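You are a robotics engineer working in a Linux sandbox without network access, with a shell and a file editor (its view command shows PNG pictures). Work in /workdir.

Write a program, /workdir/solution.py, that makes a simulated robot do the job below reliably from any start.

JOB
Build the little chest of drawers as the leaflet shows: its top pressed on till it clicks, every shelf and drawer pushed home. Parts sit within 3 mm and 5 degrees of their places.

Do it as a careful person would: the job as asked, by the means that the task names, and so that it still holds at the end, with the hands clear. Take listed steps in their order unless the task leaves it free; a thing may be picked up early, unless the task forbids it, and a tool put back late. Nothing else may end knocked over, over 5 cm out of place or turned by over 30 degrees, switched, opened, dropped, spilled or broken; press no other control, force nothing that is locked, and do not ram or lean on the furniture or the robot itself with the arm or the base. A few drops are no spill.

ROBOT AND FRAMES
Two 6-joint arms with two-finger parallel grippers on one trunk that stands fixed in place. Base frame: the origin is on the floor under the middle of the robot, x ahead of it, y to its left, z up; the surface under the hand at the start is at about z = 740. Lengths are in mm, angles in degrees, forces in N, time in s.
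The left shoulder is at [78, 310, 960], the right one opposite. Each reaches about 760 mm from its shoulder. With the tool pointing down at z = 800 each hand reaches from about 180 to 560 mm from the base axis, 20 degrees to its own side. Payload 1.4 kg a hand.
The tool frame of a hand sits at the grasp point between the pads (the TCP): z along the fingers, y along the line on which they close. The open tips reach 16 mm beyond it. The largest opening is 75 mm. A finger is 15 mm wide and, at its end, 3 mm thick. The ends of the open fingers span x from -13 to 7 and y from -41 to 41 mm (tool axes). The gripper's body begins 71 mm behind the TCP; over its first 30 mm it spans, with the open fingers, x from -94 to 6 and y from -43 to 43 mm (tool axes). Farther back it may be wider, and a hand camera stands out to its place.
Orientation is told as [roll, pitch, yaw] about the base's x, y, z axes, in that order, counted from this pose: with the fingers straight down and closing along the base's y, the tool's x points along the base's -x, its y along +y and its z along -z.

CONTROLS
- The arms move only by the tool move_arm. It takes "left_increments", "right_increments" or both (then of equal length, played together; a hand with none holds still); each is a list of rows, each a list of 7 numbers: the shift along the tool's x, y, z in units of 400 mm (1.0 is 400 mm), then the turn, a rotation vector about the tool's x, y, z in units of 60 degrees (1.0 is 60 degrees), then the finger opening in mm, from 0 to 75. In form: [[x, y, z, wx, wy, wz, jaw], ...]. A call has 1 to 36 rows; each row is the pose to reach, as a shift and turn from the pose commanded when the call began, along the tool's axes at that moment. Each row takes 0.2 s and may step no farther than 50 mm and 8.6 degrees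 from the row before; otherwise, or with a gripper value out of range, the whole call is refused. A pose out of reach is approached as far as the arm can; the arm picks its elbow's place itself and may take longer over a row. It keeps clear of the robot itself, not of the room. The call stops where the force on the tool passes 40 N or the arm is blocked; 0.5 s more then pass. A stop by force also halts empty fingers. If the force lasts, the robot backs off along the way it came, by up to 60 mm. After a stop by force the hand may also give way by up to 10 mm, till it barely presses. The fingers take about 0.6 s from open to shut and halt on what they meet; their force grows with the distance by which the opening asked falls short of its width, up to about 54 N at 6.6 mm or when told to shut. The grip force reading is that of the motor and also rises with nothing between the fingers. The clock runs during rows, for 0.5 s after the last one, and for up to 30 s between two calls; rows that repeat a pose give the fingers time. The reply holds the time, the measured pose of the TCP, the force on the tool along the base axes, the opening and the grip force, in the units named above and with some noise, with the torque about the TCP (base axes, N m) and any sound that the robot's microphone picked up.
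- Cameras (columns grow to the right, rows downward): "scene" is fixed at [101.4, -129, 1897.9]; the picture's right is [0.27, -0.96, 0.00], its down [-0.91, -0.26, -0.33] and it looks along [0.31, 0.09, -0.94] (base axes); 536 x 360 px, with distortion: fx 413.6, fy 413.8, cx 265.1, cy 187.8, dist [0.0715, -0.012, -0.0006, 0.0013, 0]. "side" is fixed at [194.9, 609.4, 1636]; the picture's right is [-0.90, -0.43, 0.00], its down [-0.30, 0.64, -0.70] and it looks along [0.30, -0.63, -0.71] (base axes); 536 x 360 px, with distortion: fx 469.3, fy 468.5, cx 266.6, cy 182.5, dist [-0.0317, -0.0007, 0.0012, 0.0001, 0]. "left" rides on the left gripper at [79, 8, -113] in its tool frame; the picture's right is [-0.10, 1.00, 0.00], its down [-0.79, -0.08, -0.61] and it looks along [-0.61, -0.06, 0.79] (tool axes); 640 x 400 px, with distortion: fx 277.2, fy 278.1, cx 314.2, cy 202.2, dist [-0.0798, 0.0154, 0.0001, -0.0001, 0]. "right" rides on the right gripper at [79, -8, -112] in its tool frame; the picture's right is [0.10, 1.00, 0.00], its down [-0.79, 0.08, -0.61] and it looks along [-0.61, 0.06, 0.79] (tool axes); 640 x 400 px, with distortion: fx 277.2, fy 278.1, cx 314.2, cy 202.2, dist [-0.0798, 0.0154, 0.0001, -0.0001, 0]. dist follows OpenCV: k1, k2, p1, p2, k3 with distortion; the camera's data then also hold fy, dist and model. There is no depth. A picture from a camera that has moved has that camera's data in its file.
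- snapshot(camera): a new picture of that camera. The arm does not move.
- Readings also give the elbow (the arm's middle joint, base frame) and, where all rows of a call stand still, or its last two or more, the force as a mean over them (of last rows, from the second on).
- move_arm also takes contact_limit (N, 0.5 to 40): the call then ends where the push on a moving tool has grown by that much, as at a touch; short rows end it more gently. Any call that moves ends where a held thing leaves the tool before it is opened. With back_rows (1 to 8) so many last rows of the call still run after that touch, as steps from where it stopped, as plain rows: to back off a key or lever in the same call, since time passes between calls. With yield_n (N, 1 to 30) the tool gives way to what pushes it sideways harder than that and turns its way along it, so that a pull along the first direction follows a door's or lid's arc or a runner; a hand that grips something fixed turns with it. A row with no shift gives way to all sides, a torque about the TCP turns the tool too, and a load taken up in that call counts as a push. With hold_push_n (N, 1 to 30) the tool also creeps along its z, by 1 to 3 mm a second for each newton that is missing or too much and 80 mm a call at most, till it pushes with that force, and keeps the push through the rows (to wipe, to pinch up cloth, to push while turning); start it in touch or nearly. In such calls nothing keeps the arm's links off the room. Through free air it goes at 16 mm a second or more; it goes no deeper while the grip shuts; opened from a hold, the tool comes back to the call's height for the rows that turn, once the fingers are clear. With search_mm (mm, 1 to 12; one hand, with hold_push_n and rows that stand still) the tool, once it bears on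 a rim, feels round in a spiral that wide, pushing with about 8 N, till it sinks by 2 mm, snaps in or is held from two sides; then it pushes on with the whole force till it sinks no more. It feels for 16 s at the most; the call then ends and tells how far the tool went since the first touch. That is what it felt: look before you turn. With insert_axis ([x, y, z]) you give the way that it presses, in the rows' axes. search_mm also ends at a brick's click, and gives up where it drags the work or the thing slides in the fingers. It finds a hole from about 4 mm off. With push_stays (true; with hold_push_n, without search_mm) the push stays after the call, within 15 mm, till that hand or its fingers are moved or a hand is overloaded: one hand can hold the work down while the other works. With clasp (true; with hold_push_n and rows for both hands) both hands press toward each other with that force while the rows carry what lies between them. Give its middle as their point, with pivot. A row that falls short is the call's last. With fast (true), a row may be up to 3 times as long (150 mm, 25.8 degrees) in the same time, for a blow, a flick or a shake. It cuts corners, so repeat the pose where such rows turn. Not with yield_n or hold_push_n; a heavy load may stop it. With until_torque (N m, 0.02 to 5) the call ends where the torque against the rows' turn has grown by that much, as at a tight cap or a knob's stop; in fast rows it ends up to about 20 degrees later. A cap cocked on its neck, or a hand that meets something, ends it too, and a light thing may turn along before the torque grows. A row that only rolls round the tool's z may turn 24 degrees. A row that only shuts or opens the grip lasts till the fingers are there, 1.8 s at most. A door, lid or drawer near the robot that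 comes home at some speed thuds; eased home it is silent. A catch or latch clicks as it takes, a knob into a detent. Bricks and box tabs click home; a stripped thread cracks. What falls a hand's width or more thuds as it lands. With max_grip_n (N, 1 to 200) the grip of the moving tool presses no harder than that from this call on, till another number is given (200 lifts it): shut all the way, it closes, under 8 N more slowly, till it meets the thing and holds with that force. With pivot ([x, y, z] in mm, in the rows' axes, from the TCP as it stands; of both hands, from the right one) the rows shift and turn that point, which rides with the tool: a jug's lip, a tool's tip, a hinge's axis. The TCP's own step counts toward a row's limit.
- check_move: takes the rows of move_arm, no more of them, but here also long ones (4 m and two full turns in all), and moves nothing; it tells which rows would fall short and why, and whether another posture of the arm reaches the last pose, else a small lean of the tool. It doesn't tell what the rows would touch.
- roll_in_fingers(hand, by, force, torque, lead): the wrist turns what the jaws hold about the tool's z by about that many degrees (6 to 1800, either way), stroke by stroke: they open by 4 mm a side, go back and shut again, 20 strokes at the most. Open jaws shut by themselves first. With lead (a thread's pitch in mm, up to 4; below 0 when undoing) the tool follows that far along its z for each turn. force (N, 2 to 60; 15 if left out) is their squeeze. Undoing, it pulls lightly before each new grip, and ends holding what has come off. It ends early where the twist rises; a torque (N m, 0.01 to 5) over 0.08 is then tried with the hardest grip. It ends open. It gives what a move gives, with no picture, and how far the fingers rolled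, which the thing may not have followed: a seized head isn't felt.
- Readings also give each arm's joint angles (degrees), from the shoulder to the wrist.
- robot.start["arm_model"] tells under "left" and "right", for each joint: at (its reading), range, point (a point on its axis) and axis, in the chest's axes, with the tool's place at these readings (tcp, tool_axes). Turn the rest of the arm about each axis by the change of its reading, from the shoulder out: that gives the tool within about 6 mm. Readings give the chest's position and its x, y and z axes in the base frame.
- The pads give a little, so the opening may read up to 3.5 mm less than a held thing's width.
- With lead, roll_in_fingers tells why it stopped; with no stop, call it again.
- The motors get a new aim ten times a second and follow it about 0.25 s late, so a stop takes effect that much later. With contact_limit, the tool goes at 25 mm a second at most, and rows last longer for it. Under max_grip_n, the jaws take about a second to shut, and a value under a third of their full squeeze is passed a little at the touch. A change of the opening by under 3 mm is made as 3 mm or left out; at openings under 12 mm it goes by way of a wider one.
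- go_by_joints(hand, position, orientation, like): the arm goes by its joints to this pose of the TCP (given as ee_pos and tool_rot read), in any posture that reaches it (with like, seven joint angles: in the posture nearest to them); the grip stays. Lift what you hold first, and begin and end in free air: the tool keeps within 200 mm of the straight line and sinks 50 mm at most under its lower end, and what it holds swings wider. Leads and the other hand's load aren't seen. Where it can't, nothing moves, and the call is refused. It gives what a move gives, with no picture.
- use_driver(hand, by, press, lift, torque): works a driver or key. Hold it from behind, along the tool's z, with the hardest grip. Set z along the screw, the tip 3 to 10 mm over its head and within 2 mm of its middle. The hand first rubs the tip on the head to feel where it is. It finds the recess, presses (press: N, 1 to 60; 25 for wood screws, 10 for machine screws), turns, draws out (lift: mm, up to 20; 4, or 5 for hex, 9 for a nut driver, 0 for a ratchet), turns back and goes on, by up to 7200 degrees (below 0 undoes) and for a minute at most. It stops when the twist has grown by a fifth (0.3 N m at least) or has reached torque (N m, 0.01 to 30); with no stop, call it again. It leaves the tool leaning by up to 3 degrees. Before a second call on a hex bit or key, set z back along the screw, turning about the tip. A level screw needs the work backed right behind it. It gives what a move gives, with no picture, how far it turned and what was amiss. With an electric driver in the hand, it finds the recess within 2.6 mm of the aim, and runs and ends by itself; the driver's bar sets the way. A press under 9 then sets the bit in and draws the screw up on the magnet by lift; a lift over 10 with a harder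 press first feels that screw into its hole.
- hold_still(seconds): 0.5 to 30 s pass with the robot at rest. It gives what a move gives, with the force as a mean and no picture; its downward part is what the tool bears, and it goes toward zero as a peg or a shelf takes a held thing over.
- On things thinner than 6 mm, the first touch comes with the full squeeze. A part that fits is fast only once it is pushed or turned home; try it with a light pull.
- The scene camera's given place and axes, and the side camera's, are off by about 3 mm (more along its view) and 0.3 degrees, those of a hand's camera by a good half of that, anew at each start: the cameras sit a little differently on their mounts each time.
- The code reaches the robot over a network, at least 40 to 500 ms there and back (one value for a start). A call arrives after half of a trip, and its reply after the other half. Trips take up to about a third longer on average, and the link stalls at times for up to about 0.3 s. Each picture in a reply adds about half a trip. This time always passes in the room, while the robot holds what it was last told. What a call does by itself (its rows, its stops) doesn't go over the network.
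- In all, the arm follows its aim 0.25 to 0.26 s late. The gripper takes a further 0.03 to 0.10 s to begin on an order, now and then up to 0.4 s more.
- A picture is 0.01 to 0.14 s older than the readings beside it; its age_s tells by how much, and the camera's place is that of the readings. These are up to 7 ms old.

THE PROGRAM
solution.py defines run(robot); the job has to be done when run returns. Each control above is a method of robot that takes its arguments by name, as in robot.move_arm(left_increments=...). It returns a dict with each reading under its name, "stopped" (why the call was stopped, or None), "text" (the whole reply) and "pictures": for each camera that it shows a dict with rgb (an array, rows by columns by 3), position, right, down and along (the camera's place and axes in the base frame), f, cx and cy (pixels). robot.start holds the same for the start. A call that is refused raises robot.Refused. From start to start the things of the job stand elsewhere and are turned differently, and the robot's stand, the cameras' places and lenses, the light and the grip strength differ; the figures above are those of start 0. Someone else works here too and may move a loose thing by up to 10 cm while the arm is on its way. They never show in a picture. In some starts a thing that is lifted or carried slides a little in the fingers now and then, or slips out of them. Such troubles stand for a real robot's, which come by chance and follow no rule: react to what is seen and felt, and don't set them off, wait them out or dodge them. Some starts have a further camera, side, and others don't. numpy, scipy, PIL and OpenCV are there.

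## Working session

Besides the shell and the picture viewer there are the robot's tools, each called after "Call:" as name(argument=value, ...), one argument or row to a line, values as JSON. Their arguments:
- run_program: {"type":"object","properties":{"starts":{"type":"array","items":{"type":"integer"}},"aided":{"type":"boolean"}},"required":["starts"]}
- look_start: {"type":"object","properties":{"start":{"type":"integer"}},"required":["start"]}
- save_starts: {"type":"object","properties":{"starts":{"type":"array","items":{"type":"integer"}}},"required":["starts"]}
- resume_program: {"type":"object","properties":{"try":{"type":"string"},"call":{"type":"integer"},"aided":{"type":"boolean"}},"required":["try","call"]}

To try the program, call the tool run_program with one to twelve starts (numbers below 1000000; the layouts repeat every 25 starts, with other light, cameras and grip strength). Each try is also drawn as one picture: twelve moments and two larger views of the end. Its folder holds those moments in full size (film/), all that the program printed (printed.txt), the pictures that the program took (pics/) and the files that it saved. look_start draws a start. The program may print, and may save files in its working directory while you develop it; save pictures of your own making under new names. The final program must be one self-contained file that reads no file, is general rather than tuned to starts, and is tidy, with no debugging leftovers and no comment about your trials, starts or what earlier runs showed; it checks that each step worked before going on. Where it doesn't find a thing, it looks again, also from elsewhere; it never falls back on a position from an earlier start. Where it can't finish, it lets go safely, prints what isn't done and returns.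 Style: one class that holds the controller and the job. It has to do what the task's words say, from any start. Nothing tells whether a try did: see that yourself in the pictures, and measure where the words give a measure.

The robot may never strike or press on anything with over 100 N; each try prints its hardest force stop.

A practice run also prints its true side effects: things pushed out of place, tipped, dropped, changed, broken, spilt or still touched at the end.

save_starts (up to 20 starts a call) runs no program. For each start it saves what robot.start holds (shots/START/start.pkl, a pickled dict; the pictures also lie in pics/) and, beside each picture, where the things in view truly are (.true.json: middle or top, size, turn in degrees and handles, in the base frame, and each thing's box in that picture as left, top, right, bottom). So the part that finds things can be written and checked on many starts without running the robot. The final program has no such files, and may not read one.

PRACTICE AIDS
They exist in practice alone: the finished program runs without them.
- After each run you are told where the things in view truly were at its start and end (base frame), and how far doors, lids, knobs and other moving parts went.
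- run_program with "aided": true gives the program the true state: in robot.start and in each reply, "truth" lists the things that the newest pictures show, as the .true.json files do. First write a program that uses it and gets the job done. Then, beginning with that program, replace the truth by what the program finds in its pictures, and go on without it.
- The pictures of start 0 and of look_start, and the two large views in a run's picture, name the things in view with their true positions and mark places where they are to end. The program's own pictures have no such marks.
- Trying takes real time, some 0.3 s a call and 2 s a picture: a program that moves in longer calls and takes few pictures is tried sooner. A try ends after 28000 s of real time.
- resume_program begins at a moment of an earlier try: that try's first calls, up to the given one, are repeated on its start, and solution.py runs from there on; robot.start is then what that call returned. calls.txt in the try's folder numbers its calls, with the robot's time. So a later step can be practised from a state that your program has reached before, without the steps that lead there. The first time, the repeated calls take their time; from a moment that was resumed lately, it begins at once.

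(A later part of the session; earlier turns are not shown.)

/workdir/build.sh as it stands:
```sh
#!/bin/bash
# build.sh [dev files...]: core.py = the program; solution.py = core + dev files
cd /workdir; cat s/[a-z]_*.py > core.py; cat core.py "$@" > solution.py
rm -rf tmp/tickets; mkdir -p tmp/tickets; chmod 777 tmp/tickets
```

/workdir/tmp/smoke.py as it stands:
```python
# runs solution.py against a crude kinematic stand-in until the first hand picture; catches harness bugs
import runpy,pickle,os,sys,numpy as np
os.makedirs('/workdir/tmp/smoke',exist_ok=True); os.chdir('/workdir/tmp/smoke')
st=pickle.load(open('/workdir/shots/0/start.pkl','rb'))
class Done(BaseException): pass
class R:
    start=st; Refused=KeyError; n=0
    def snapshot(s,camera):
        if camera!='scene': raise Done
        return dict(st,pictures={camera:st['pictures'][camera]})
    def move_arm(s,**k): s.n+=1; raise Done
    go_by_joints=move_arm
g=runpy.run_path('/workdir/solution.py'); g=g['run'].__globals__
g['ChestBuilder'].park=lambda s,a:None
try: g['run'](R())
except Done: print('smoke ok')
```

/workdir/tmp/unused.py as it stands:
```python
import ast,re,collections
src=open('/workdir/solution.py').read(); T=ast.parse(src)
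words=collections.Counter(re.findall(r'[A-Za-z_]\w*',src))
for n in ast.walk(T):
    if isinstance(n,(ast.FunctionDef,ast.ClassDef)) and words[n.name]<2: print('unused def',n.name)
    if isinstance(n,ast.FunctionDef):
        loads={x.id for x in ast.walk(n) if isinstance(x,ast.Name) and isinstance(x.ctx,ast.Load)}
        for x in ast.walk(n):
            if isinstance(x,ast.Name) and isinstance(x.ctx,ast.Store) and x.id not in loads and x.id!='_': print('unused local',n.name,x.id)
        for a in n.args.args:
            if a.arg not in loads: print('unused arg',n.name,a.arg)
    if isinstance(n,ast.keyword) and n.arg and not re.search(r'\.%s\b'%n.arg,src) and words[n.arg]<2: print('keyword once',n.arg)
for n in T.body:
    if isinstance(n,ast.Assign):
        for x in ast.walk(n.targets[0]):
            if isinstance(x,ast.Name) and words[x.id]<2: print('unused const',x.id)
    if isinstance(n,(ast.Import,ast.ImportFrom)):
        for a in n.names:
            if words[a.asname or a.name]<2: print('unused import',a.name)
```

```bash
cd /workdir && ./build.sh && python tmp/smoke.py; python tmp/unused.py; awk 'length>120' solution.py | wc -l; cat lg.sh; ls runs | tail -15
```

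```text
smoke ok
unused def __init__
unused arg tool self
unused arg solve self
unused arg work_with self
unused arg joint_path self
unused arg unhidden self
unused arg climb self
unused arg moving_points self
unused arg arm_balls self
keyword once return_index
keyword once borderMode
keyword once divide
keyword once invalid
keyword once order
keyword once orientation
keyword once like
keyword once p
keyword once indices
keyword once return_predecessors
0
#!/bin/bash
# lg.sh run from to [width]: log lines of calls from..to, shortened
awk -v a=$2 -v b=$3 '{ if (match($0,/^\[[0-9]+\]/)) n=substr($0,2,RLENGTH-2)+0; if (n>=a && n<=b) print }' runs/$1*/log.txt | sed -E 's/ (board|shelf[0-3]|[byr][01]):[0-9]+\/[0-9]+//g; s/ lost: / /; s/ cam moved//' | sed '/CHECKPOINT end/,$d' | cut -c1-${4:-150}
048_start2263
049_start2264
050_start2264
051_start2272
051_start2273
051_start2274
051_start2275
051_start2276
051_start2277
051_start2278
051_start2279
051_start2280
051_start2281
051_start2282
051_start2283
```

```bash
cd /workdir && cat s/e_paths.py s/g_job.py s/h_run.py
```

```text
    # ------------------------------------------------------------ free paths

    def other(self, arm):
        return self.right if arm is self.left else self.left

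    def moving_points(self, arm, jaw=None):
        """Points of the hand and of what it holds, in the tool's frame."""
        points = hand_points(arm.gap if jaw is None else jaw)
        if arm.load:
            points = np.vstack([points, apply(arm.load.local, SKINS[arm.load.kind])])
        return points

    def room(self, world, ignore=(), give=0, most=40):
        """For each row of points, how near it comes to the room and to the parts as last seen.

        The table and the board count as so many mm farther off as give says.
        """
        nearest = np.minimum(world[..., 2] - (BOARD_TOP - 9) + give, most)
        skipped = [*ignore, self.left.load, self.right.load]
        solids = [(thing.shape, self.place(thing), give * (thing is self.board))
                  for thing in self.things if not any(thing is other for other in skipped)]
        for shape, frame, extra in solids + [(SURROUNDINGS, self.board.local, 0)] * self.board.known:
            local = apply(inv(frame), world)
            close = ((local > shape.low - most) & (local < shape.high + most)).all(-1)
            nearest[close] = np.minimum(nearest[close], outside(shape, local[close]) + extra)
        return nearest.min(1)

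    def clearance(self, points, tools, ignore=(), give=0):
        """For each tool pose, the room around these points of the tool."""
        if len(tools) > 60:
            return np.concatenate([self.clearance(points, half, ignore, give) for half in np.array_split(tools, 2)])
        return self.room(np.einsum("nij,pj->npi", tools[:, :3, :3], points) + tools[:, None, :3, 3], ignore, give)

    def wrist_gap(self, arm, joints):
        """For each row of joint angles, the room around the wrist's motors."""
        return self.room(apply(base_error(arm), forward(arm, joints)[1][:, 3:5]), most=80) - 40

    def arm_balls(self, arm, joints):
        """Centres of balls of about 45 mm radius that cover an arm from its elbow on, and its load."""
        tools, points, _ = forward(arm, joints)
        hand = np.array([[-44, 0, -160], [-65, 0, -100], [-15, 0, -100], [55, 0, -112], [-20, 0, -35], [-55, 0, -60.]])
        if arm.load:
            corners = apply(arm.load.local, box(*np.c_[arm.load.shape.low, arm.load.shape.high].ravel()))
            hand = np.vstack([hand, (corners + load_middle(arm)) / 2])
        hand = np.einsum("...ij,pj->...pi", tools[..., :3, :3], hand) + tools[..., None, :3, 3]
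        links = [points[..., 2, :] * (1 - s) + points[..., 3, :] * s for s in (0, .25, .5, .75, 1)]
        return np.concatenate([np.stack([*links, points[..., 4, :]], -2), hand], -2)

    def arm_gap(self, arm, joints):
        """For each row of joint angles, the gap to the other arm."""
        theirs = self.arm_balls(self.other(arm), self.other(arm).joints)
        return np.linalg.norm(self.arm_balls(arm, joints)[:, :, None] - theirs, axis=-1).min((1, 2)) - 90

    def raised(self, arm, tool, rise):
        """The pose lifted, and drawn toward the shoulder as far as it must be to stay in reach."""
        inward = unit(arm.lines[0, :2, 0] - tool[:2, 3])
        options = [at(*way * inward, rise) @ tool @ at(pitch=-lean) for lean in (0, 15) for way in range(0, 200, 20)]
        return options[np.argmax(np.minimum(self.reach_margin(arm, options), 2))]

    def freedom(self, arm, joints, points):
        """For each row of joint angles, the tool's place and its room to all that it might hit."""
        tools = base_error(arm) @ forward(arm, joints + joint_errors(arm, joints[len(joints) // 2]))[0]
        return tools[:, :3, 3], np.min([self.clearance(points, tools), self.wrist_gap(arm, joints),
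                                        self.arm_gap(arm, joints), body_gap(arm, joints) + 15], 0)

    def passing_chest(self, arm):
        """Whether a load might fall behind the chest. It is then carried low along the lane."""
        return bool(arm.load) and self.top.parent is self.plinth

    def road_map(self, arm, goal, points):
        """Joint angles: the start, the goal, both lifted, and free detours, some of them over the board's near half."""
        start = self.tool(arm)
        lifted = [self.raised(arm, tool, rise) for tool in (start, goal) for rise in (30, 70, 120, 180, 250)]
        nodes = np.vstack([arm.joints, self.solve(arm, [goal])[0], self.solve(arm, lifted)[0]])
        detours = nodes[0] + self.random.random((150, 1)) * (nodes[1] - nodes[0])
        sets = [detours + self.random.normal((0, -20, 0, 0, 0, 0), 20, (150, 6)) * DEG]
        if self.passing_chest(arm):
            tools = jostled(base_error(arm) @ forward(arm, detours)[0], 0, (12, 12, 40), self.random)
            tools[:, 0, 3] = self.board.local[0, 3] + LANE + self.random.uniform(-45, 25, 150)
            tools[:, 2, 3] = BOARD_TOP + self.random.uniform(90, 200, 150)
            sets.append(self.solve(arm, tools)[0])
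        for detours in np.clip(sets, *arm.limits * .96):
            places, free = self.freedom(arm, detours, points)
            nodes = np.vstack([nodes, detours[(free > 28) & (places[:, 2] < 1150) & (places[:, 0] > 170)][:35]])
        return nodes

    def road_costs(self, arm, nodes, points):
        """Each road's length and cost: more where a load would fall far or land badly, or the chest is in the way."""
        lengths = np.linalg.norm((nodes[:, None] - nodes) * (1, 1, 1, .6, .6, .4), axis=2) + .1
        costs = lengths.copy()
        for share in (.2, .5, .8) * self.passing_chest(arm):
            tools = base_error(arm) @ forward(arm, nodes[:, None] * share + nodes * (1 - share))[0]
            across, height = (inv(self.board.local) @ tools)[..., ::2, 3].transpose(2, 0, 1)
            costs += lengths * np.abs(height) / 100 * (1 + ((across - LANE) / 60) ** 2)
            local, rim = inv(self.chest()) @ tools, np.vstack([HAND_RIM[::2], points[-len(SKINS[arm.load.kind])::6]])
            rim = rim @ local[..., :3, :3].swapaxes(-1, -2) + local[..., None, :3, 3]
            costs[(np.abs(rim) < (85, 100, 185)).all(-1).any(-1)] *= 3
        return lengths, costs

    def route(self, arm, goal, points):
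        """The corners of a short free way through joint space, from a road map that is checked as needed."""
        nodes = self.road_map(arm, goal, points)
        lengths, costs = self.road_costs(arm, nodes, points)
        ends, end_rooms = map(np.concatenate, zip(*[self.freedom(arm, nodes[k:k + 1], points) for k in (0, 1)]))

        def is_free(joints, margin):
            places, free = self.freedom(arm, joints, points)
            needed = (end_rooms - 3 + .08 * np.linalg.norm(places[:, None] - ends, axis=2)).min(1)
            return (free >= np.minimum(needed, margin)).all()

        for margin in (25, 14, 6):
            roads, checked = costs.copy(), set()
            while True:
                before, chain = dijkstra(roads, indices=0, return_predecessors=True)[1], [1]
                while chain[0] > 0:
                    chain.insert(0, before[chain[0]])
                if chain[0] < 0:
                    break
                unchecked = [road for road in zip(chain, chain[1:]) if road not in checked]
                if not unchecked:
                    return nodes[chain]
                a, b = max(unchecked, key=lambda road: lengths[road])
                checked.add((a, b))
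                if not (is_free(np.linspace(nodes[a], nodes[b], 6)[1:-1], margin)
                        and is_free(np.linspace(nodes[a], nodes[b], int(lengths[a, b] * 30) + 2), margin)):
                    roads[a, b] = roads[b, a] = 0
        raise RuntimeError(f"the {arm.hand} arm finds no free way")

    def travel(self, arm, goal, jaw=None):
        """Goes by the joints to a pose, around whatever is in the way."""
        if self.reach_margin(arm, [goal])[0] < -5:
            raise RuntimeError(f"a pose is out of the {arm.hand} arm's reach")
        self.get_in_step(arm)
        corners, path = self.route(arm, goal, self.moving_points(arm, max(arm.gap, jaw or 0))), []
        for a, b in zip(corners, corners[1:]):
            path += [a + (b - a) * share for share in eased(int(np.abs(b - a).max() / (4.5 * DEG)) + 1)]
        arm.jaw, arm.haven = arm.jaw if jaw is None else float(jaw), None
        self.follow(arm, path + path[-1:])
        if apart(self.tool(arm), goal)[0] > 30:
            raise RuntimeError(f"something holds the {arm.hand} arm up")
        arm.haven = goal
        self.get_in_step(arm)

    def park(self, arm):
        goal = tool_at(170, arm.side * 460, 1010, arm.side * 20, 5)
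        if not arm.load and apart(self.tool(arm), goal)[0] > 40:
            self.travel(arm, goal)

    def survey(self):
        """Finds the parts, then shows them to each hand's camera from several sides to learn the arms' errors."""
        for arm in self.arms:
            self.park(arm)
        self.find_board()
        for arm in self.arms:
            trusted = 0
            for spot in TOURS[arm.hand]:
                goal = self.board.local @ tool_at(*spot)
                if self.reach_margin(arm, [goal])[0] > 3:
                    self.travel(arm, goal)
                    view = self.look(arm)
                    trusted += view.trusted
                    if view.trusted and trusted > 2:
                        self.search_all(view)
            self.park(arm)
            if trusted < 3:
                raise RuntimeError(f"the {arm.hand} hand's camera does not make out the parts")


    # ------------------------------------------------------------ the job

    def stash_top(self):
        """Lays the top on the shelves, where the right hand reaches it. That makes room for the chest."""
        top = self.top
        self.free_hands(top)
        for _ in range(5):
            if not holder(top):
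                self.face(top, -90)
                self.pick_up(top)
            if self.lay_aside(holder(top), 2):
                return
            self.hand_over(holder(top))
        raise RuntimeError("the top does not get out of the way")

    def choose_site(self):
        """A place for the chest that is clear of the other parts and that both arms can work at."""
        sites = np.array([self.board.local @ at(u, v, 0, yaw)
                          for yaw in (-45, -40, -50, -35) for u in (64, 76, 86) for v in range(150, -40, -10)])
        rim = SKINS["plinth"][SKINS["plinth"][:, 2] == PLINTH_HEIGHT]
        merits = 1.5 * self.clearance(rim, sites, [self.plinth])
        for hand, poses in WORK_POSES.items():
            for tool in poses:
                merits = np.minimum(merits, self.reach_margin(self.arms[HANDS.index(hand)], sites @ tool))
        return sites[merits.argmax()]

    def place_plinth(self):
        arm, plinth, site = self.right, self.plinth, self.choose_site()
        if not arm.load:
            self.face(plinth, heading(site))
            merits = self.grip_merits(arm, plinth, PLINTH_GRIPS, plinth.local, [site])
            if merits.max() < 0:
                raise RuntimeError("the right hand cannot get at the plinth")
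            self.grasp(arm, plinth, PLINTH_GRIPS[self.choose(merits)])
        shifted = pose(self.place(plinth)[:3, :3], site[:3, 3])
        self.carry(arm, at(z=5) @ self.place(plinth), at(z=5) @ shifted, at(z=5) @ site, step=20)
        self.carry(arm, at(z=-3) @ site)
        self.release(arm, opening=58)
        self.put(plinth, None, at(*plinth.local[:2, 3], BOARD_TOP, heading(plinth.local)), .4, .15)
        self.let_move(plinth, 2.5, 2.5)
        self.move(arm, at(z=50) @ self.tool(arm), step=20)
        self.look(arm)
        distance, angle = apart(plinth.local, site)
        if not plinth.known or distance > 12 or angle > 6:
            raise RuntimeError("the plinth did not get to its place")

    def stand_upright(self, upright, seat):
        arm = self.obtain(upright, [self.chest() @ seat @ at(z=z) for z in (0, 60)])
        self.insert(arm, seat, UPRIGHT_ENTRY, apply(seat, (0, 0, 96)), (90, 75, 60, 105))
        for force in (2, 3, 4, 5):
            self.feed(arm, seat, [(at(-1, 0, 6), 1), (at(), 4), (at(), 6)], (1, 1, 0, 1.5), (0, 0, -force))
            self.look_both(arm, upright)
            if self.offset(upright, seat)[2] < 4:
                break
        self.release(arm, self.plinth)
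        self.move(arm, self.tool(arm) @ at(z=-50), step=20)
        self.verify(arm, upright, seat, (5, 5, 3))

    def fit_back(self, back, seat):
        if back.parent is self.plinth:
            self.grasp(self.right, back, BACK_GRIPS[0])
            self.withdraw(self.right, seat, BACK_ENTRY)
        arm = self.obtain(back, [self.chest() @ seat @ at(z=22) @ BACK_ENTRY.stops[0][0]])
        arm.opening = 22
        self.insert(arm, seat, BACK_ENTRY, (61, 0, 160), (0, -15, 15, -30))
        self.release(arm, self.plinth)
        self.move(arm, self.tool(arm) @ at(z=-50), step=20)
        self.verify(arm, back, seat, (5, 5, 8))

    def fit_top(self):
        arm, top, seat = self.right, self.top, TOP_SEAT
        if not self.clicked():
            if top.parent is self.plinth:
                self.put(top, None, self.place(top), 3, 3)
            self.obtain(top, [self.chest() @ at(z=25) @ seat])
            self.insert(arm, seat, TOP_ENTRY, (0, 0, 150), (0, -15, 15, -30))
            for force in range(18, 40, 3):
                if not self.clicked():
                    self.press(arm, (0, 0, -force))
            if not self.clicked():
                raise RuntimeError("the top does not click")
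        if arm.load:
            self.release(arm, self.plinth)
            self.move(arm, self.tool(arm) @ at(z=-50), step=20)
        self.verify(arm, top, seat, 6)

    def clicked(self):
        """Whether the top has snapped on, and not popped off since."""
        return self.heard.rfind("snap") > self.heard.rfind("pop")

    def slide_in(self, thing, seat):
        """Feeds a shelf or drawer in as far as the hand has room, and pushes it home."""
        arm = self.left
        if thing.parent is not self.plinth:
            self.obtain(thing, [self.chest() @ seat @ at(x) for x in (-160, -60)])
            plan = SHELF_ENTRY if thing.kind == "shelf" else DRAWER_ENTRIES[thing.colour]
            self.insert(arm, seat, plan, apply(seat, (-85, 0, 15)), (90, 75, 60, 105))
            self.release(arm, self.plinth)
            self.put(thing, self.plinth, seat @ at(self.offset(thing, seat)[0]), (2, .5, .6), .6)
            self.move(arm, at(*self.chest()[:3, :3] @ (-65, 0, 5)) @ self.tool(arm), step=20)
            if self.look_both(arm, thing) < .25:
                self.put(thing, None, self.place(thing), 3, 3)
                self.look_both(arm, thing)
                raise RuntimeError(f"the {thing.kind} did not stay in")
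        else:
            self.watch(self.right, self.chest() @ seat @ at(-85, 0, 15), (90, 75, 60, 105))
        self.push_home(thing, seat)

    def inspect(self, seats):
        """Looks from both sides whether the shelves and drawers have stayed home, and pushes those that have not."""
        for thing, seat in seats:
            self.put(thing, self.plinth, seat, (1.1, .3, .3), .2)
        doubted = set(range(len(seats)))
        for arm, yaws in ((self.left, (-25, -15, -35, 0)), (self.right, (45, 55, 35, 65))):
            self.park(self.other(arm))
            self.watch(arm, self.chest() @ at(-60, 0, 90), yaws, (45, 35, 25), (200, 240, 280))
            doubted &= {number for number, (thing, _) in enumerate(seats) if thing.support < .35}
        for number, (thing, seat) in enumerate(seats):
            if self.offset(thing, seat)[0] < -1.5 or (number in doubted and thing.kind == "drawer"):
                self.put(thing, self.plinth, seat @ at(-5), (2, .3, .3), .2)
                self.slide_in(thing, seat)

    def steps(self):
        """The leaflet's steps, each as a name, a method and its arguments."""
        yield "look the parts over", self.survey
        yield "lay the top aside", self.stash_top
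        yield "set the plinth", self.place_plinth
        for upright, y in zip(self.uprights, (-PITCH, 0, PITCH)):
            yield f"stand the {upright.kind}", self.stand_upright, upright, at(0, y, PLINTH_HEIGHT)
        yield "slide the back down", self.fit_back, self.back, BACK_SEAT
        yield "press the top on", self.fit_top
        self.shelves.sort(key=lambda shelf: shelf.local[1, 3])
        seats = [(shelf, at(0, y, PLINTH_HEIGHT + z + .5))
                 for shelf, (z, y) in zip(self.shelves, product(GROOVES, (-33, 33)))]
        seats += [(drawer, at(0, y, PLINTH_HEIGHT + DRAWER_FLOORS[drawer.colour] + .4))
                  for drawer, y in zip(self.drawers, (-33, 33) * 3)]
        for thing, seat in seats:
            yield f"slide a {thing.colour} {thing.kind} in", self.slide_in, thing, seat
        yield "check the chest", self.inspect, seats

    def recover(self):
        """Draws the hands back into free air after a mishap."""
        for arm in self.arms:
            try:
                if self.clearance(self.moving_points(arm), self.tool(arm)[None])[0] < 10:
                    self.move(arm, at(z=30) @ self.tool(arm) if arm.haven is None else arm.haven, step=20)
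            except RuntimeError as trouble:
                print(f"While backing off, {trouble}.")
            self.get_in_step(arm)

    def take_stock(self):
        """Finds what has been lost from sight, so that it is not run into."""
        for arm in self.arms:
            if arm.load and not arm.load.known:
                self.lay_aside(arm)
        for thing in self.things:
            if thing.fallen or self.mishaps == 2:
                self.locate(thing)
        if not all(thing.known for thing in self.things):
            self.scan()
        self.locate(self.plinth)

    def attempt(self, name, step, *arguments):
        for self.mishaps in range(8):
            try:
                if self.board.known:
                    self.take_stock()
                if "pop" in self.heard and not self.clicked():
                    self.fit_top()
                step(*arguments)
                return True
            except (RuntimeError, ValueError) as trouble:
                print(f"While trying to {name}, {trouble}.")
                self.recover()
        return False

    def let_go(self, arm, patient):
        """Takes a hand away. What it holds is put down or, failing that, lowered as far as there is room and let go."""
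        if arm.load and patient:
            self.lay_aside(arm)
        elif arm.load:
            tools = np.array([at(z=-way) @ self.tool(arm) for way in range(0, 300, 5)])
            room = np.minimum(self.clearance(self.moving_points(arm), tools) - 2, self.reach_margin(arm, tools))
            self.move(arm, tools[max((np.minimum.accumulate(room) > 0).sum() - 1, 0)], step=15)
            self.release(arm, opening=75)
            self.move(arm, self.tool(arm) @ at(z=-50), step=20)
        self.park(arm)

    def build(self):
        for name, *step in self.steps():
            if not self.attempt(name, *step):
                print(f"Not done: {name}, and all that follows.")
                break
        for patient, arm in product((True, True, False, False), self.arms):
            try:
                self.let_go(arm, patient)
            except RuntimeError as trouble:
                print(f"While clearing the {arm.hand} hand, {trouble}.")
                self.recover()


def run(robot):
    ChestBuilder(robot).build()
```

```bash
cd /workdir && sed -n 1,260p s/f_hands.py
```

```text
    # ------------------------------------------------------------ finding

    def merit(self, arm, tools, points, room, ignore=(), give=0):
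        """Up to 15: how easily the arm reaches each pose while these points of the tool keep their room."""
        tools = np.array(tools)
        merits = np.minimum(self.reach_margin(arm, tools), 15)
        reached = merits > 0
        merits[reached] = np.minimum(merits[reached], 15 * self.clearance(points, tools[reached], ignore, give) / room)
        return merits

    def choose(self, merits):
        """The first option that serves well enough; after a mishap the best one, and after more any good one."""
        chance = self.random.uniform(.5 if self.mishaps > 1 else 1, 1, len(merits))
        return np.argmax(np.minimum(merits, 15 if self.mishaps else 8) * chance)

    def watch(self, arm, frame, yaws, leans=(42, 32, 22), distances=(290, 350)):
        """Looks at a frame's origin from the first of these sides that suits, if any does, and gives the view."""
        tools = np.array([frame @ tool_at(0, 0, 0, yaw, lean) @ at(*-(EYE + distance * GAZE))
                          for yaw, lean, distance in product(yaws, leans, distances)])
        gaps = self.arm_gap(arm, self.solve(arm, tools)[0])
        merits = np.minimum(self.merit(arm, tools, hand_points(75), 30), gaps / 3)
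        if merits.max() > 3 and not arm.load:
            self.travel(arm, tools[np.minimum(merits, 8).argmax()], 75)
            return self.look(arm)
        return None

    def look_down_on(self, arm, thing):
        self.park(self.other(arm))
        self.watch(arm, at(*apply(self.place(thing), middle(thing.kind))), np.multiply((-20, 10, -50, 40), arm.side),
                   (20, 5, 35), (210, 260, 310))

    def scan(self):
        """Looks for the lost things with the fixed camera."""
        for arm in self.arms:
            self.park(arm)
        view = self.snapshot("scene")
        self.fit(view, self.tracked())
        self.search_all(view)
        return view

    def hunt(self, thing):
        """Looks from several sides around the place where a thing was last known, and finds it in any pose."""
        last, fallen = thing.local, thing.fallen
        centre = apply(last, middle(thing.kind))[:2] + self.random.normal(0, 15 * self.mishaps, 2)
        views, looker = [self.with_clues(self.scan(), thing)], None
        for arm in self.arms:
            self.park(self.other(arm))
            for yaws in ((30, 15, 45), (-75, -90, -60), (-20, -35, -5)):
                view = self.watch(arm, at(*centre, BOARD_TOP + 20), np.multiply(yaws, arm.side), (15, 0, 30),
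                                  (250, 300))
                if view and view.trusted and not thing.known and not self.search(view, thing):
                    views, looker = views + [self.with_clues(view, thing)], arm
            if len(views) > 3 or thing.known:
                break
        if not looker or thing.known:
            return
        thing.fallen, thing.tumbled, thing.knob, thing.rim = False, True, 0, 0
        frames = np.array([self.fallen_pose(thing, views, centre) for _ in range(3)])
        scores = sum(evidence(thing.kind, frames @ at(*middle(thing.kind)), view, .8) for view in views)
        self.put(thing, None, frames[scores.argmax()], 2, 2)
        self.look_down_on(looker, thing)
        if thing.support < .4:
            thing.known, thing.fallen, thing.local = False, fallen, last

    def locate(self, thing):
        """Looks for a lost thing with the fixed camera, around its last place, and then all over the board."""
        if not (thing.known or thing.fallen):
            self.scan()
        if not thing.known and seen_before(thing) and len(self.family(thing)) == 1:
            self.hunt(thing)
        for arm in (self.right, self.left):
            for spot in TOURS[arm.hand]:
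                goal = self.board.local @ tool_at(*spot)
                needless = thing.known or thing.fallen or arm.load
                if not needless and self.merit(arm, [goal], hand_points(75), 40)[0] > 8:
                    self.park(self.other(arm))
                    self.travel(arm, goal)
                    self.search_all(self.look(arm))
        if not thing.known:
            raise RuntimeError(f"the {thing.kind} is not to be found")

    def face(self, thing, yaw):
        """Of the ways to regard a symmetric thing, takes one that is right side up and near a heading."""
        self.locate(thing)
        centre = at(*middle(thing.kind))
        ways = thing.local @ centre @ FLIPS[:4 if thing.kind in ("shelf", "back") else 2] @ inv(centre)
        best = np.argmax(2 * ways[:, 2, 2] + ways[:, :3, 0] @ at(yaw=yaw)[:3, 0])
        if best and not thing.parent:
            self.put(thing, None, ways[best], 1, 1)

    # ------------------------------------------------------------ taking and leaving

    def grip_merits(self, arm, thing, choices, frame, targets=()):
        """How well each grip serves for taking a thing at a pose and for bringing it to its targets."""
        tools, merits = np.array([grip.tool for grip in choices]), np.full(len(choices), 15.)
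        skipped = self.family(self.board)[1:] if thing.parent is self.board else [thing]
        but_top = [other for other in self.things if other is not self.top or other is thing or not other.parent]
        for opening, way in product({grip.opening for grip in choices}, (0, 45)):
            these = np.array([grip.opening == opening for grip in choices]) & (merits > 0)
            if these.any():
                poses, points = backed_off(thing.kind, frame @ tools[these], way), hand_points(opening)
                merits[these] = np.min([merits[these], self.merit(arm, poses, points, 6, skipped, 5),
                                        3 + self.clearance(points, poses, but_top, 40) / 3], 0)
        for target in targets:
            merits = np.minimum(merits, self.reach_margin(arm, target @ tools))
        return np.minimum(merits, 15 * np.array([grip.worth for grip in choices]))

    def confirm(self, arm, thing):
        """Looks whether a thing is still where it was."""
        before = self.place(thing)
        self.look(arm)
        if not thing.known or max(apart(before, self.place(thing))) > 15:
            thing.fallen = not thing.known and self.mishaps > 0
            raise RuntimeError(f"the {thing.kind} is not where it was")

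    @staticmethod
    def check_grip(thing, before, leeway=(10, 7)):
        if holder(thing) and (np.array(apart(before, thing.local)) > leeway).any():
            raise RuntimeError(f"the {thing.kind} has slid in the fingers")

    def square(self, arm):
        """The pads centre what hangs freely between them and turn it square; in their plane it stays as it is."""
        error = inv(arm.grip) @ inv(self.place(arm.load)) @ self.tool(arm)
        squared = twisted(np.r_[error[:3, 3], rotvec(error[:3, :3])] * (1, 0, 1, 0, 1, 0))
        self.put(arm.load, arm, inv(arm.grip @ squared), .6, .4)
        self.let_move(arm.load, 1.1, 1.2)

    def grasp(self, arm, thing, grip):
        """Closes the fingers on a thing."""
        self.park(self.other(arm))
        self.travel(arm, backed_off(thing.kind, self.place(thing) @ grip.tool, 60), grip.opening)
        self.confirm(arm, thing)
        self.work_with(arm, np.zeros(3))
        self.settle(arm, backed_off(thing.kind, self.place(thing) @ grip.tool, 32), 2.5, 1)
        self.confirm(arm, thing)
        self.settle(arm, self.place(thing) @ grip.tool, 1.8, 2)
        self.set_jaw(arm, 0, 6)
        if apart(grip.tool, grip.squared)[1] > 1 and arm.gap > 1.2:
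            self.move(arm, self.raised(arm, self.tool(arm), 85), step=8)
            self.put(thing, None, self.tool(arm) @ inv(grip.squared), 3, 3)
        if abs(arm.gap + 1 - grip.width) > 3.5 or arm.gap < 1.2:
            if thing.tumbled and self.mishaps > 1 and not thing.parent:
                thing.known, thing.fallen = False, True
            self.set_jaw(arm, grip.opening)
            self.let_move(thing, 3, 3)
            raise RuntimeError(f"the fingers missed the {thing.kind}")
        arm.load, arm.grip, arm.opening, arm.width = thing, grip.squared, grip.opening, arm.gap
        self.square(arm)

    def carry(self, arm, *frames, **manner):
        """Moves the held thing in straight lines through these poses."""
        self.move(arm, *[frame @ inv(arm.load.local) for frame in frames], **manner)

    def lift(self, arm, thing, grip):
        """Takes a thing up. A panel goes so high that it clears the rack even if it slides in the fingers."""
        self.grasp(arm, thing, grip)
        rises = [35] if thing.kind in FACE_HEIGHT else [45, 100, 80, 60]
        reached = self.reach_margin(arm, [at(z=rise) @ self.tool(arm) for rise in rises]) > 0
        rise = max(np.array(rises)[reached], default=rises[0])
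        self.carry(arm, at(z=rise) @ self.place(thing), step=35 if thing.kind in FACE_HEIGHT else 15)

    def release(self, arm, parent=None, opening=None):
        thing = arm.load
        arm.load, arm.lead = None, np.zeros(6)
        self.put(thing, parent, inv(self.place(parent)) @ self.place(thing), 1.5, 1.5)
        self.follow(arm, [arm.joints] * 2, (0, 0))
        self.set_jaw(arm, opening or arm.opening)

    def set_down(self, arm, frame):
        thing, grip = arm.load, inv(arm.load.local)
        above = at(z=6 if thing.kind in FACE_HEIGHT else 26) @ frame
        self.travel(arm, at(z=19) @ above @ grip)
        if thing.known:
            self.confirm(arm, thing)
            self.work_with(arm, np.zeros(3))
            self.settle(arm, above @ inv(thing.local), 2.5, 2)
        self.carry(arm, at(z=-3) @ frame, step=5)
        self.release(arm, opening=None if thing.known else 75)
        self.move(arm, backed_off(thing.kind, self.tool(arm), 50), step=20)
        self.look(arm)

    def free_stages(self, thing):
        """The free places for gripping a thing anew, and their worth: most where the hand that fits it gets at it."""
        hand, choices = FITTING_GRIPS[thing.kind]
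        stages = self.board.local @ np.array(STAGES[thing.kind])
        beneath = [self.board, *self.shelves] if thing is self.top else [self.board]
        stages = stages[self.clearance(SKINS[thing.kind], stages, [thing, *beneath]) > 8]
        merits = [self.grip_merits(self.arms[HANDS.index(hand)], thing, choices, stage).max() for stage in stages]
        return stages, np.where(np.array(merits) > 6, 1, .3)

    def resting_places(self, arm):
        """The stages, and spare places for the held thing as it hangs, with their merits."""
        thing = arm.load
        stages, worths = self.free_stages(thing)
        rest = RESTS[np.argmax(RESTS[:, 2, :3] @ self.place(thing)[2, :3])]
        rest = at(z=-apply(rest, thing.shape.corners)[:, 2].min()) @ rest
        racked = [other for other in self.things if other.parent is self.board and thing.kind in RACK_SLOTS]
        spare = self.board.local @ np.array(SPARE_PLACES) @ rest
        spare = spare[self.clearance(SKINS[thing.kind], at(z=4) @ spare, give=5) > 8]
        frames = np.concatenate([stages, spare])
        tools = frames @ inv(thing.local)
        merits = np.minimum(*[self.merit(arm, at(z=rise) @ tools, hand_points(arm.opening), 6, racked, 5)
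                              for rise in (3, 25)])
        return frames, np.minimum(merits, 10) * np.r_[worths, np.full(len(spare), .1)]

    def lay_aside(self, arm, least=0):
        """Sets the held thing down on the best place in reach, and tells whether there was one of that merit."""
        frames, merits = self.resting_places(arm)
        if merits.max(initial=0) > least:
            self.park(self.other(arm))
            self.set_down(arm, frames[self.choose(np.where(merits > least, merits / 1.25, 0))])
        elif not least:
            raise RuntimeError(f"there is no room to lay the {arm.load.kind} down")
        return not arm.load

    def grip_options(self, thing, choices):
        """Merit, arm and grip for lifting a thing. They count for more if it can then be staged or passed on."""
        hand, fitting = FITTING_GRIPS[thing.kind]
        stages, worths = self.free_stages(thing)
        for arm in self.arms * bool(choices):
            merits = np.minimum(self.grip_merits(arm, thing, choices, self.place(thing)), 10)
            for number in np.argsort(-merits, kind="stable")[:min((merits > 0).sum(), 60)]:
                grip, future = choices[number], [2]
                if thing.kind not in FACE_HEIGHT:
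                    future += [10 * (arm.hand != hand and hands_apart(grip.squared, grip.opening, fitting[0]) > 2)]
                elif len(stages):
                    future += list(np.minimum(self.reach_margin(arm, at(z=15) @ stages @ grip.squared), 10) * worths)
                yield min(merits[number], max(future)) + .05 * merits[number], arm, grip

    def pick_up(self, thing):
        """Lifts a thing with either hand: by a usual grip, else by a pinch, or at last by a slanting one."""
        options = list(self.grip_options(thing, MOVING_GRIPS.get(thing.kind)))
        for slants, enough in (((0,), 3 if self.mishaps < 3 else np.inf), ((26, -26, 36, -36), 1)):
            if max([option[0] for option in options], default=0) <= enough:
                options += self.grip_options(thing, all_grips(thing.kind, slants))
        if not options:
            for arm in self.arms:
                self.look_down_on(arm, thing)
            raise RuntimeError(f"no hand can get at the {thing.kind}")
        _, arm, grip = options[self.choose(np.array([option[0] for option in options]) * .75)]
        self.lift(arm, thing, grip)

    def spare_grips(self, giver):
        """Some grips beside a hand that holds a thing; for a panel rather such as leave room for the fitting one."""
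        thing, held = giver.load, inv(giver.load.local)
        fitting, is_panel = FITTING_GRIPS[thing.kind][1][0], thing.kind in RACK_SLOTS
        spare = [grip for grip in all_grips(thing.kind) if hands_apart(held, giver.opening, grip) > 4]
        worths = [grip.worth + is_panel * (hands_apart(grip.tool, grip.opening, fitting) > 3)
                  + .3 * self.random.random() for grip in spare]
        return [spare[number] for number in np.argsort(worths)[::-1][:8]]

    def meeting(self, giver, choices):
        """A pose of the held thing at which the other hand gets at it by one of these grips, and that grip."""
        taker, held = self.other(giver), inv(giver.load.local)
        frames = jostled(np.array([at(330, 0, 890)] * 1500), 25, 150, self.random) @ at(*-middle(giver.load.kind))
        frames[0] = at(330, 0, 870)
        giving = self.merit(giver, frames @ held, self.moving_points(giver), 40)
        frames, giving = frames[giving > 3], giving[giving > 3]
        if not len(frames):
            return None
```

```bash
cd /workdir && sed -n 261,480p s/f_hands.py
```

```text
        theirs, merits = self.arm_balls(giver, self.solve(giver, frames @ held)[0])[:, None, :6], []
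        for grip in choices:
            ours = self.arm_balls(taker, self.solve(taker, frames @ grip.tool)[0])[:, :6, None]
            taking = [self.merit(taker, frames @ grip.tool @ at(z=-way), PALM_SKIN[::4], 40) for way in (0, 60)]
            merits.append(np.min([giving, *taking, (np.linalg.norm(ours - theirs, axis=-1).min((1, 2)) - 90) / 3,
                                  self.reach_margin(giver, frames @ held @ at(z=-70)) + 3], 0))
        number, best = np.divmod(self.choose(np.ravel(merits)), len(frames))
        return (frames[best], choices[number]) if merits[number][best] >= 1 else None

    def hand_over(self, giver):
        """Passes the held thing to the other hand, by the grip for fitting it if that may be."""
        thing, taker, held = giver.load, self.other(giver), inv(giver.load.local)
        hand, fitting = FITTING_GRIPS[thing.kind]
        direct = [grip for grip in fitting * (taker.hand == hand) if hands_apart(held, giver.opening, grip) > 2]
        plan = direct and self.meeting(giver, direct)
        if not plan:
            spare = self.spare_grips(giver)
            plan = spare and self.meeting(giver, spare)
        if not plan:
            raise RuntimeError(f"the {thing.kind} cannot be passed on")
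        frame, grip = plan
        self.park(taker)
        self.travel(giver, frame @ held)
        before = thing.local
        self.watch(taker, at(*apply(self.place(thing), middle(thing.kind)), heading(self.tool(giver))),
                   (90, -90, 70, -70, 110, -110, 50, -50, 130, -130), (50, 35, 15))
        self.check_grip(thing, before)
        self.grasp(taker, thing, grip)
        giver.load = None
        self.set_jaw(giver, min(giver.opening + 10, 75))
        self.move(giver, self.tool(giver) @ at(z=-70))
        self.look(giver)

    def free_hands(self, thing):
        """Lays down whatever else the hands hold, and the thing too if it is not known how it hangs."""
        for arm in self.arms:
            if arm.load and not (arm.load is thing and thing.known):
                self.lay_aside(arm)

    def serves(self, arm, choices, targets):
        """Whether the hand holds its load by about one of these grips, and has the reach and room for its targets."""
        tool = inv(arm.load.local)
        distance, angle = min((apart(tool, grip.tool) for grip in choices), key=sum)
        tools = np.array(targets) @ tool
        roomy = self.clearance(hand_points(arm.opening), tools).min() > 4 or (distance < 8 and angle < 8)
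        return distance < 70 and angle < 32 and roomy and self.reach_margin(arm, tools).min() > 0

    def obtain(self, thing, targets):
        """Gets a part into the hand that fits it, by a grip that serves for that, and gives that arm."""
        hand, choices = FITTING_GRIPS[thing.kind]
        arm, stale = self.arms[HANDS.index(hand)], self.mishaps in (2, 4)
        self.free_hands(thing)
        for _ in range(9):
            if arm.load and not stale and self.serves(arm, choices, targets):
                return arm
            stale = False
            if holder(thing):
                if not (thing.kind in FACE_HEIGHT and self.lay_aside(holder(thing), 2)):
                    self.hand_over(holder(thing))
                continue
            self.locate(thing)
            if thing.kind in FACING:
                self.face(thing, FACING[thing.kind])
            merits = self.grip_merits(arm, thing, choices, self.place(thing), targets)
            if merits.max() > 3:
                self.lift(arm, thing, choices[self.choose(merits)])
            else:
                self.pick_up(thing)
        raise RuntimeError(f"the {thing.kind} cannot be gripped for fitting")

    # ------------------------------------------------------------ fitting

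    def chest(self):
        if not self.plinth.known:
            raise RuntimeError("the chest is not where it was")
        return self.plinth.local

    def offset(self, thing, seat, point=(0, 0, 0)):
        """How far a point of a thing is from its place, along the axes of its seat in the chest."""
        return apply(inv(self.chest() @ seat) @ self.place(thing), point) - point

    def look_both(self, arm, thing):
        """Looks with both hands, and gives the share of a thing's edges that fit."""
        marks, grip = [], thing.local
        for looker in (arm, self.other(arm)):
            self.look(looker)
            marks.append((thing.shown, thing.shown * thing.support))
        self.check_grip(thing, grip, (25, 20))
        shown, fitting = np.sum(marks, 0)
        return (fitting + 3) / (shown + 6)

    def feed(self, arm, seat, stops, sway=(0, 0, 0, 0), force=(0, 0, 0), grip=None):
        """Leads a thing, trembling and swaying, through stops: a pose in its seat's frame and the rows to it.

        The grip is the tool's pose as seen from the thing; it is needed for one that is only pushed.
        """
        last, frames = stops[0][0], []
        for stop, rows in stops:
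            frames += [between(last, stop, k / rows) for k in range(1, rows + 1)]
            last = stop
        waves = np.sin(np.outer(np.arange(len(frames)), 2 * np.pi / np.array([5, 7, 5, 12]))) * sway
        frames = [at(*wave) @ frame for wave, frame in zip(waves, frames)] + frames[-1:] * 3
        grip = inv(arm.load.local) if grip is None else grip
        path = self.joint_path(arm, self.chest() @ seat @ np.array(frames) @ grip)
        self.follow(arm, path, np.r_[np.full(len(waves), 2.1), 1.4, .9, 0],
                    np.outer(np.r_[np.linspace(0, 1, len(waves)), 1, .5, 0], force))
        self.let_move(self.plinth, .7, .4)
        if arm.load and not arm.load.guided:
            self.let_move(arm.load, .7, 1)

    def align(self, arm, seat, tip, within):
        """Brings the tip of the held thing to its place at a seat, going by the cameras."""
        for attempt in range(5):
            self.settle(arm, self.chest() @ seat @ inv(arm.load.local), np.min(within), 2 if attempt else 1)
            self.look_both(arm, arm.load)
            if np.linalg.norm(self.offset(arm.load, seat, tip) / within) < 1:
                break

    def try_entry(self, arm, seat, plan, scatter):
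        """Lines the held thing up, feeds it in and tells whether it went."""
        aim = seat @ at(*np.cross(plan.way, self.random.normal(0, scatter, 3)) + 1.5 * scatter * plan.way)
        self.align(arm, aim @ plan.stops[0][0], plan.tips[0], plan.within)
        self.feed(arm, aim, plan.stops, plan.sway)
        self.look_both(arm, arm.load)
        return (np.abs(self.offset(arm.load, seat @ plan.goal, plan.tips)) < plan.fits).all()

    def feed_on(self, arm, seat, plan):
        """Feeds the held thing deeper, as far as the hand has room, and tells whether it followed."""
        stops = np.array([at(*plan.way * way) @ plan.goal for way in np.arange(0, -plan.way @ plan.goal[:3, 3], 3)])
        room = self.clearance(hand_points(arm.opening), self.chest() @ seat @ stops @ inv(arm.load.local))
        count = max((np.minimum.accumulate(room) > 5).sum(), 1)
        arm.load.guided = True
        self.feed(arm, seat, [(plan.goal, 1), (stops[count - 1], count)], plan.wiggle)
        self.look_both(arm, arm.load)
        return self.offset(arm.load, seat @ stops[count - 1], plan.tips[0]) @ plan.way > -10

    def withdraw(self, arm, seat, plan):
        """Draws the held thing straight out of its seat."""
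        depth, clear = self.offset(arm.load, seat) @ plan.way, plan.stops[0][0][:3, 3] @ plan.way - 3
        rows = int(abs(depth - clear) / 5) + 4
        arm.load.guided = False
        self.feed(arm, seat, [(at(*plan.way * depth), 1), (at(*plan.way * clear), rows)])
        self.square(arm)

    def insert(self, arm, seat, plan, watched, yaws):
        """Brings the held thing into its seat while the other hand watches a point of the chest."""
        thing = arm.load
        self.park(self.other(arm))
        grip = thing.local
        self.travel(arm, self.chest() @ seat @ at(*plan.standoff) @ plan.stops[0][0] @ inv(grip))
        self.look(arm)
        self.watch(self.other(arm), self.chest() @ at(*watched), yaws)
        self.check_grip(thing, grip)
        self.work_with(arm, apply(thing.local, plan.tips[0]), self.chest()[:3, :3] @ plan.way)
        for attempt in range(6):
            entered = self.try_entry(arm, seat, plan, min(.3 * attempt, 1))
            if entered and (not plan.wiggle or self.feed_on(arm, seat, plan)):
                return
            self.withdraw(arm, seat, plan)
        raise RuntimeError(f"the {thing.kind} does not go in")

    def verify(self, arm, thing, seat, tolerance):
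        """Looks whether a part that was let go has come to sit in its place."""
        results = []
        for local in (seat, thing.local):
            self.put(thing, self.plinth, local, (1.2, 1.2, 2), 1)
            results.append((self.look_both(arm, thing), self.belief()))
            if results[-1][0] > .55:
                break
        support, belief = max(results, key=lambda result: result[0])
        self.restore(belief)
        if support < .3:
            self.put(thing, None, self.place(thing), 3, 3)
            self.look_both(arm, thing)
        if support < .3 or (np.abs(self.offset(thing, seat, thing.shape.corners)) > tolerance).any():
            raise RuntimeError(f"the {thing.kind} does not sit in its place")
        self.put(thing, self.plinth, seat, .4, .3)

    def press(self, arm, force):
        """Builds up a force where the hand stands, and eases it off again. The arm's guard may end this early."""
        shares = np.r_[np.linspace(0, 1, int(np.linalg.norm(force) / 3) + 3), 1, 1]
        try:
            self.follow(arm, [arm.joints] * len(shares), np.ones(len(shares)), np.outer(shares, force))
            self.follow(arm, [arm.joints] * len(shares), np.zeros(len(shares)), np.outer(shares[::-1], force))
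        except RuntimeError:
            if not arm.load:
                raise

    def touched_depth(self, arm, thing, seat):
        """Where a shelf or drawer is if the fingertips touch its front, counted from its seat."""
        edge = apply(inv(self.chest() @ seat) @ self.tool(arm), FINGER_EDGE)
        return edge[(edge[:, 2] > 0) & (edge[:, 2] < thing.shape.high[2]), 0].max(initial=-200) + thing.shape.high[0]

    def push_home(self, thing, seat):
        """Pushes with the fingertips in short, rising strokes: pressed down, the part would jam and shove the chest."""
        arm, tool, depth = self.left, pusher(thing.kind, seat), self.offset(thing, seat)[0]
        self.travel(arm, self.chest() @ seat @ at(depth - 28) @ tool, 32)
        self.work_with(arm, np.zeros(3), self.chest()[:3, 0])
        self.look(arm)
        self.settle(arm, self.chest() @ seat @ at(depth - 9, 0, -1) @ tool, 2, 2)
        rise = 0
        for _ in range(14):
            before, aim = depth, depth + 20 if depth < -16 else 6
            self.feed(arm, seat, [(inv(self.chest() @ seat) @ self.tool(arm) @ inv(tool), 1), (at(depth - 6, 0, -1), 5),
                                  (at(aim, 0, 1.5 + rise - depth / 16), 9)], grip=tool)
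            self.put(thing, self.plinth, seat @ at(max(depth, self.touched_depth(arm, thing, seat))), (1.5, .6, .6), .5)
            self.let_move(self.plinth, 1, .5)
            self.look(self.right)
            depth = max(depth, self.touched_depth(arm, thing, seat))
            if aim == 6 and depth > (.5 if depth > before + 1 else -2):
                break
            rise = min(rise + 3, 6) if depth < before + 6 and aim < 6 else 0
        self.put(thing, self.plinth, seat @ at(min(depth, 1)), (1, .4, .4), .3)
        self.move(arm, self.chest() @ seat @ at(min(depth, 0) - 45) @ tool, step=20)
        self.let_move(self.plinth, 1.5, .7)
        if self.look_both(arm, thing) < .25 or depth < -2:
            raise RuntimeError(f"the {thing.kind} is not home")
```

```bash
cd /workdir && cat tmp/x_drops.py; for k in 2274 2279 2280; do echo "=== $k"; grep -n -i -E "While|DROP|Not done|inject" runs/051_start$k/log.txt | cut -c1-170 | head -24; done
```

```text
def script(b):
    rng = np.random.default_rng(int(time.time()) + 1000 * ticket())
    class Chance:
        def __contains__(s, name): return rng.random() < {'back': .15, 'right': .1, 'divid': .1, 'left': .1, 'top': .2}.get(name, .13)
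        def remove(s, name): pass
    Dev.drops = Chance(); b.wide = 16
    b.random = rng
    b.build()
=== 2274
58:[44] DROP top [564.3, -0.2, 836.2] [0.1, 0.1, 1.0]
90:[70] DROP top [545.8, -6.7, 805.7] [-0.0, 0.0, 1.0]
320:[260] DROP back [367.5, 24.8, 862.3] [0.0, 0.0, 1.0]
=== 2279
58:[43] DROP top [214.5, -143.8, 918.2] [0.1, -0.0, 1.0]
=== 2280
58:[43] DROP top [543.0, 82.3, 797.3] [-0.0, 0.0, 1.0]
112:[93] DROP right [556.3, 162.4, 879.4] [0.0, 0.0, 1.0]
```

```bash
cd /workdir && for k in 2274 2279 2280 2283 2276; do echo "=== $k"; cut -c1-120 runs/051_start$k/printed.txt | head -14; done; ./lg.sh 051_start2279 38 62 170
```

```text
=== 2274
Not done: slide the back down, and all that follows.
=== 2279
Not done: lay the top aside, and all that follows.
=== 2280
Not done: stand the right side, and all that follows.
=== 2283
Not done: slide the back down, and all that follows.
=== 2276
Not done: slide the back down, and all that follows.
[38] settle l 1 err [0.2, -0.1, -0.3] [0.2, 0.1, -0.0]
[39] look l  1.3 0.12 plint:91/72 top:149/78 right:58/61 0.1s
[40] settle l 1 err [-0.5, 0.4, -0.8] [0.0, -0.1, 0.1]
[41] jaw l 0 15.50 55.00
[42] SETDOWN l top [-90.0, 271.0, 15.0] -89.86 [0.0, 0.0, 1.0]
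[42] route l 3 [371.5, 73.7, 826.8] 0.7s
[43] DROP top [214.5, -143.8, 918.2] [0.1, -0.0, 1.0]
[44] jaw l 31.50 31.50 0.00
[45] TROUBLE lay the top aside the top slipped
[46] route l 2 [170.0, 460.0, 1010.0] 0.2s
[49] route l 2 [198.5, 11.6, 911.0] 0.2s
[51] look l  1.0 0.17 plint:62/72 lost:top 0.1s
[51] search top False [216.8, -149.6, 924.3] -143.46
[51] route l 2 [143.5, -26.9, 911.0] 0.2s
[53] look l  0.5 0.22 plint:32/72 right:49/58 divid:73/49 left:60/44 lost:top 0.2s
[53] search top False [216.8, -149.6, 924.3] -143.46
[53] route l 3 [170.0, 460.0, 1010.0] 0.8s
[54] route r 3 [138.9, -34.1, 911.0] 0.7s
[56] look r  1.8 0.62 plint:48/78 right:37/72 divid:62/60 left:84/60 back:24/47 lost:top 0.1s
[56] search top False [216.8, -149.6, 924.3] -143.46
[56] HUNT top 4 [263.3, 231.4, 827.3] 87.63 up [-8.1, 4.4, -3.9] 6s
[56] HUNT top 4 [250.6, -208.3, 770.7] 48.35 up [-2.3, -2.4, -9.5] 5s
[56] HUNT top 4 [251.0, -209.7, 770.1] 49.06 up [-2.2, -2.4, -9.5] 5s
[56] route r 2 [189.9, 204.7, 936.2] 0.2s
[58] search top False [247.6, 243.7, 835.8] 87.63
[58] look r  2.6 0.35 plint:9/83 top:148/9 right:49/51 divid:20/61 left:5/20 back:5/30 lost:top 1.0s
[58] route r 2 [170.0, -460.0, 1010.0] 0.3s
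[60] route l 3 [79.3, -187.0, 911.0] 7.3s
[62] TEXT ['left hand out of reach, approached as far as the arm can: row 2 (row 2: the arm would meet the other arm; short by 10.0 mm and 1.0 degrees)']
```

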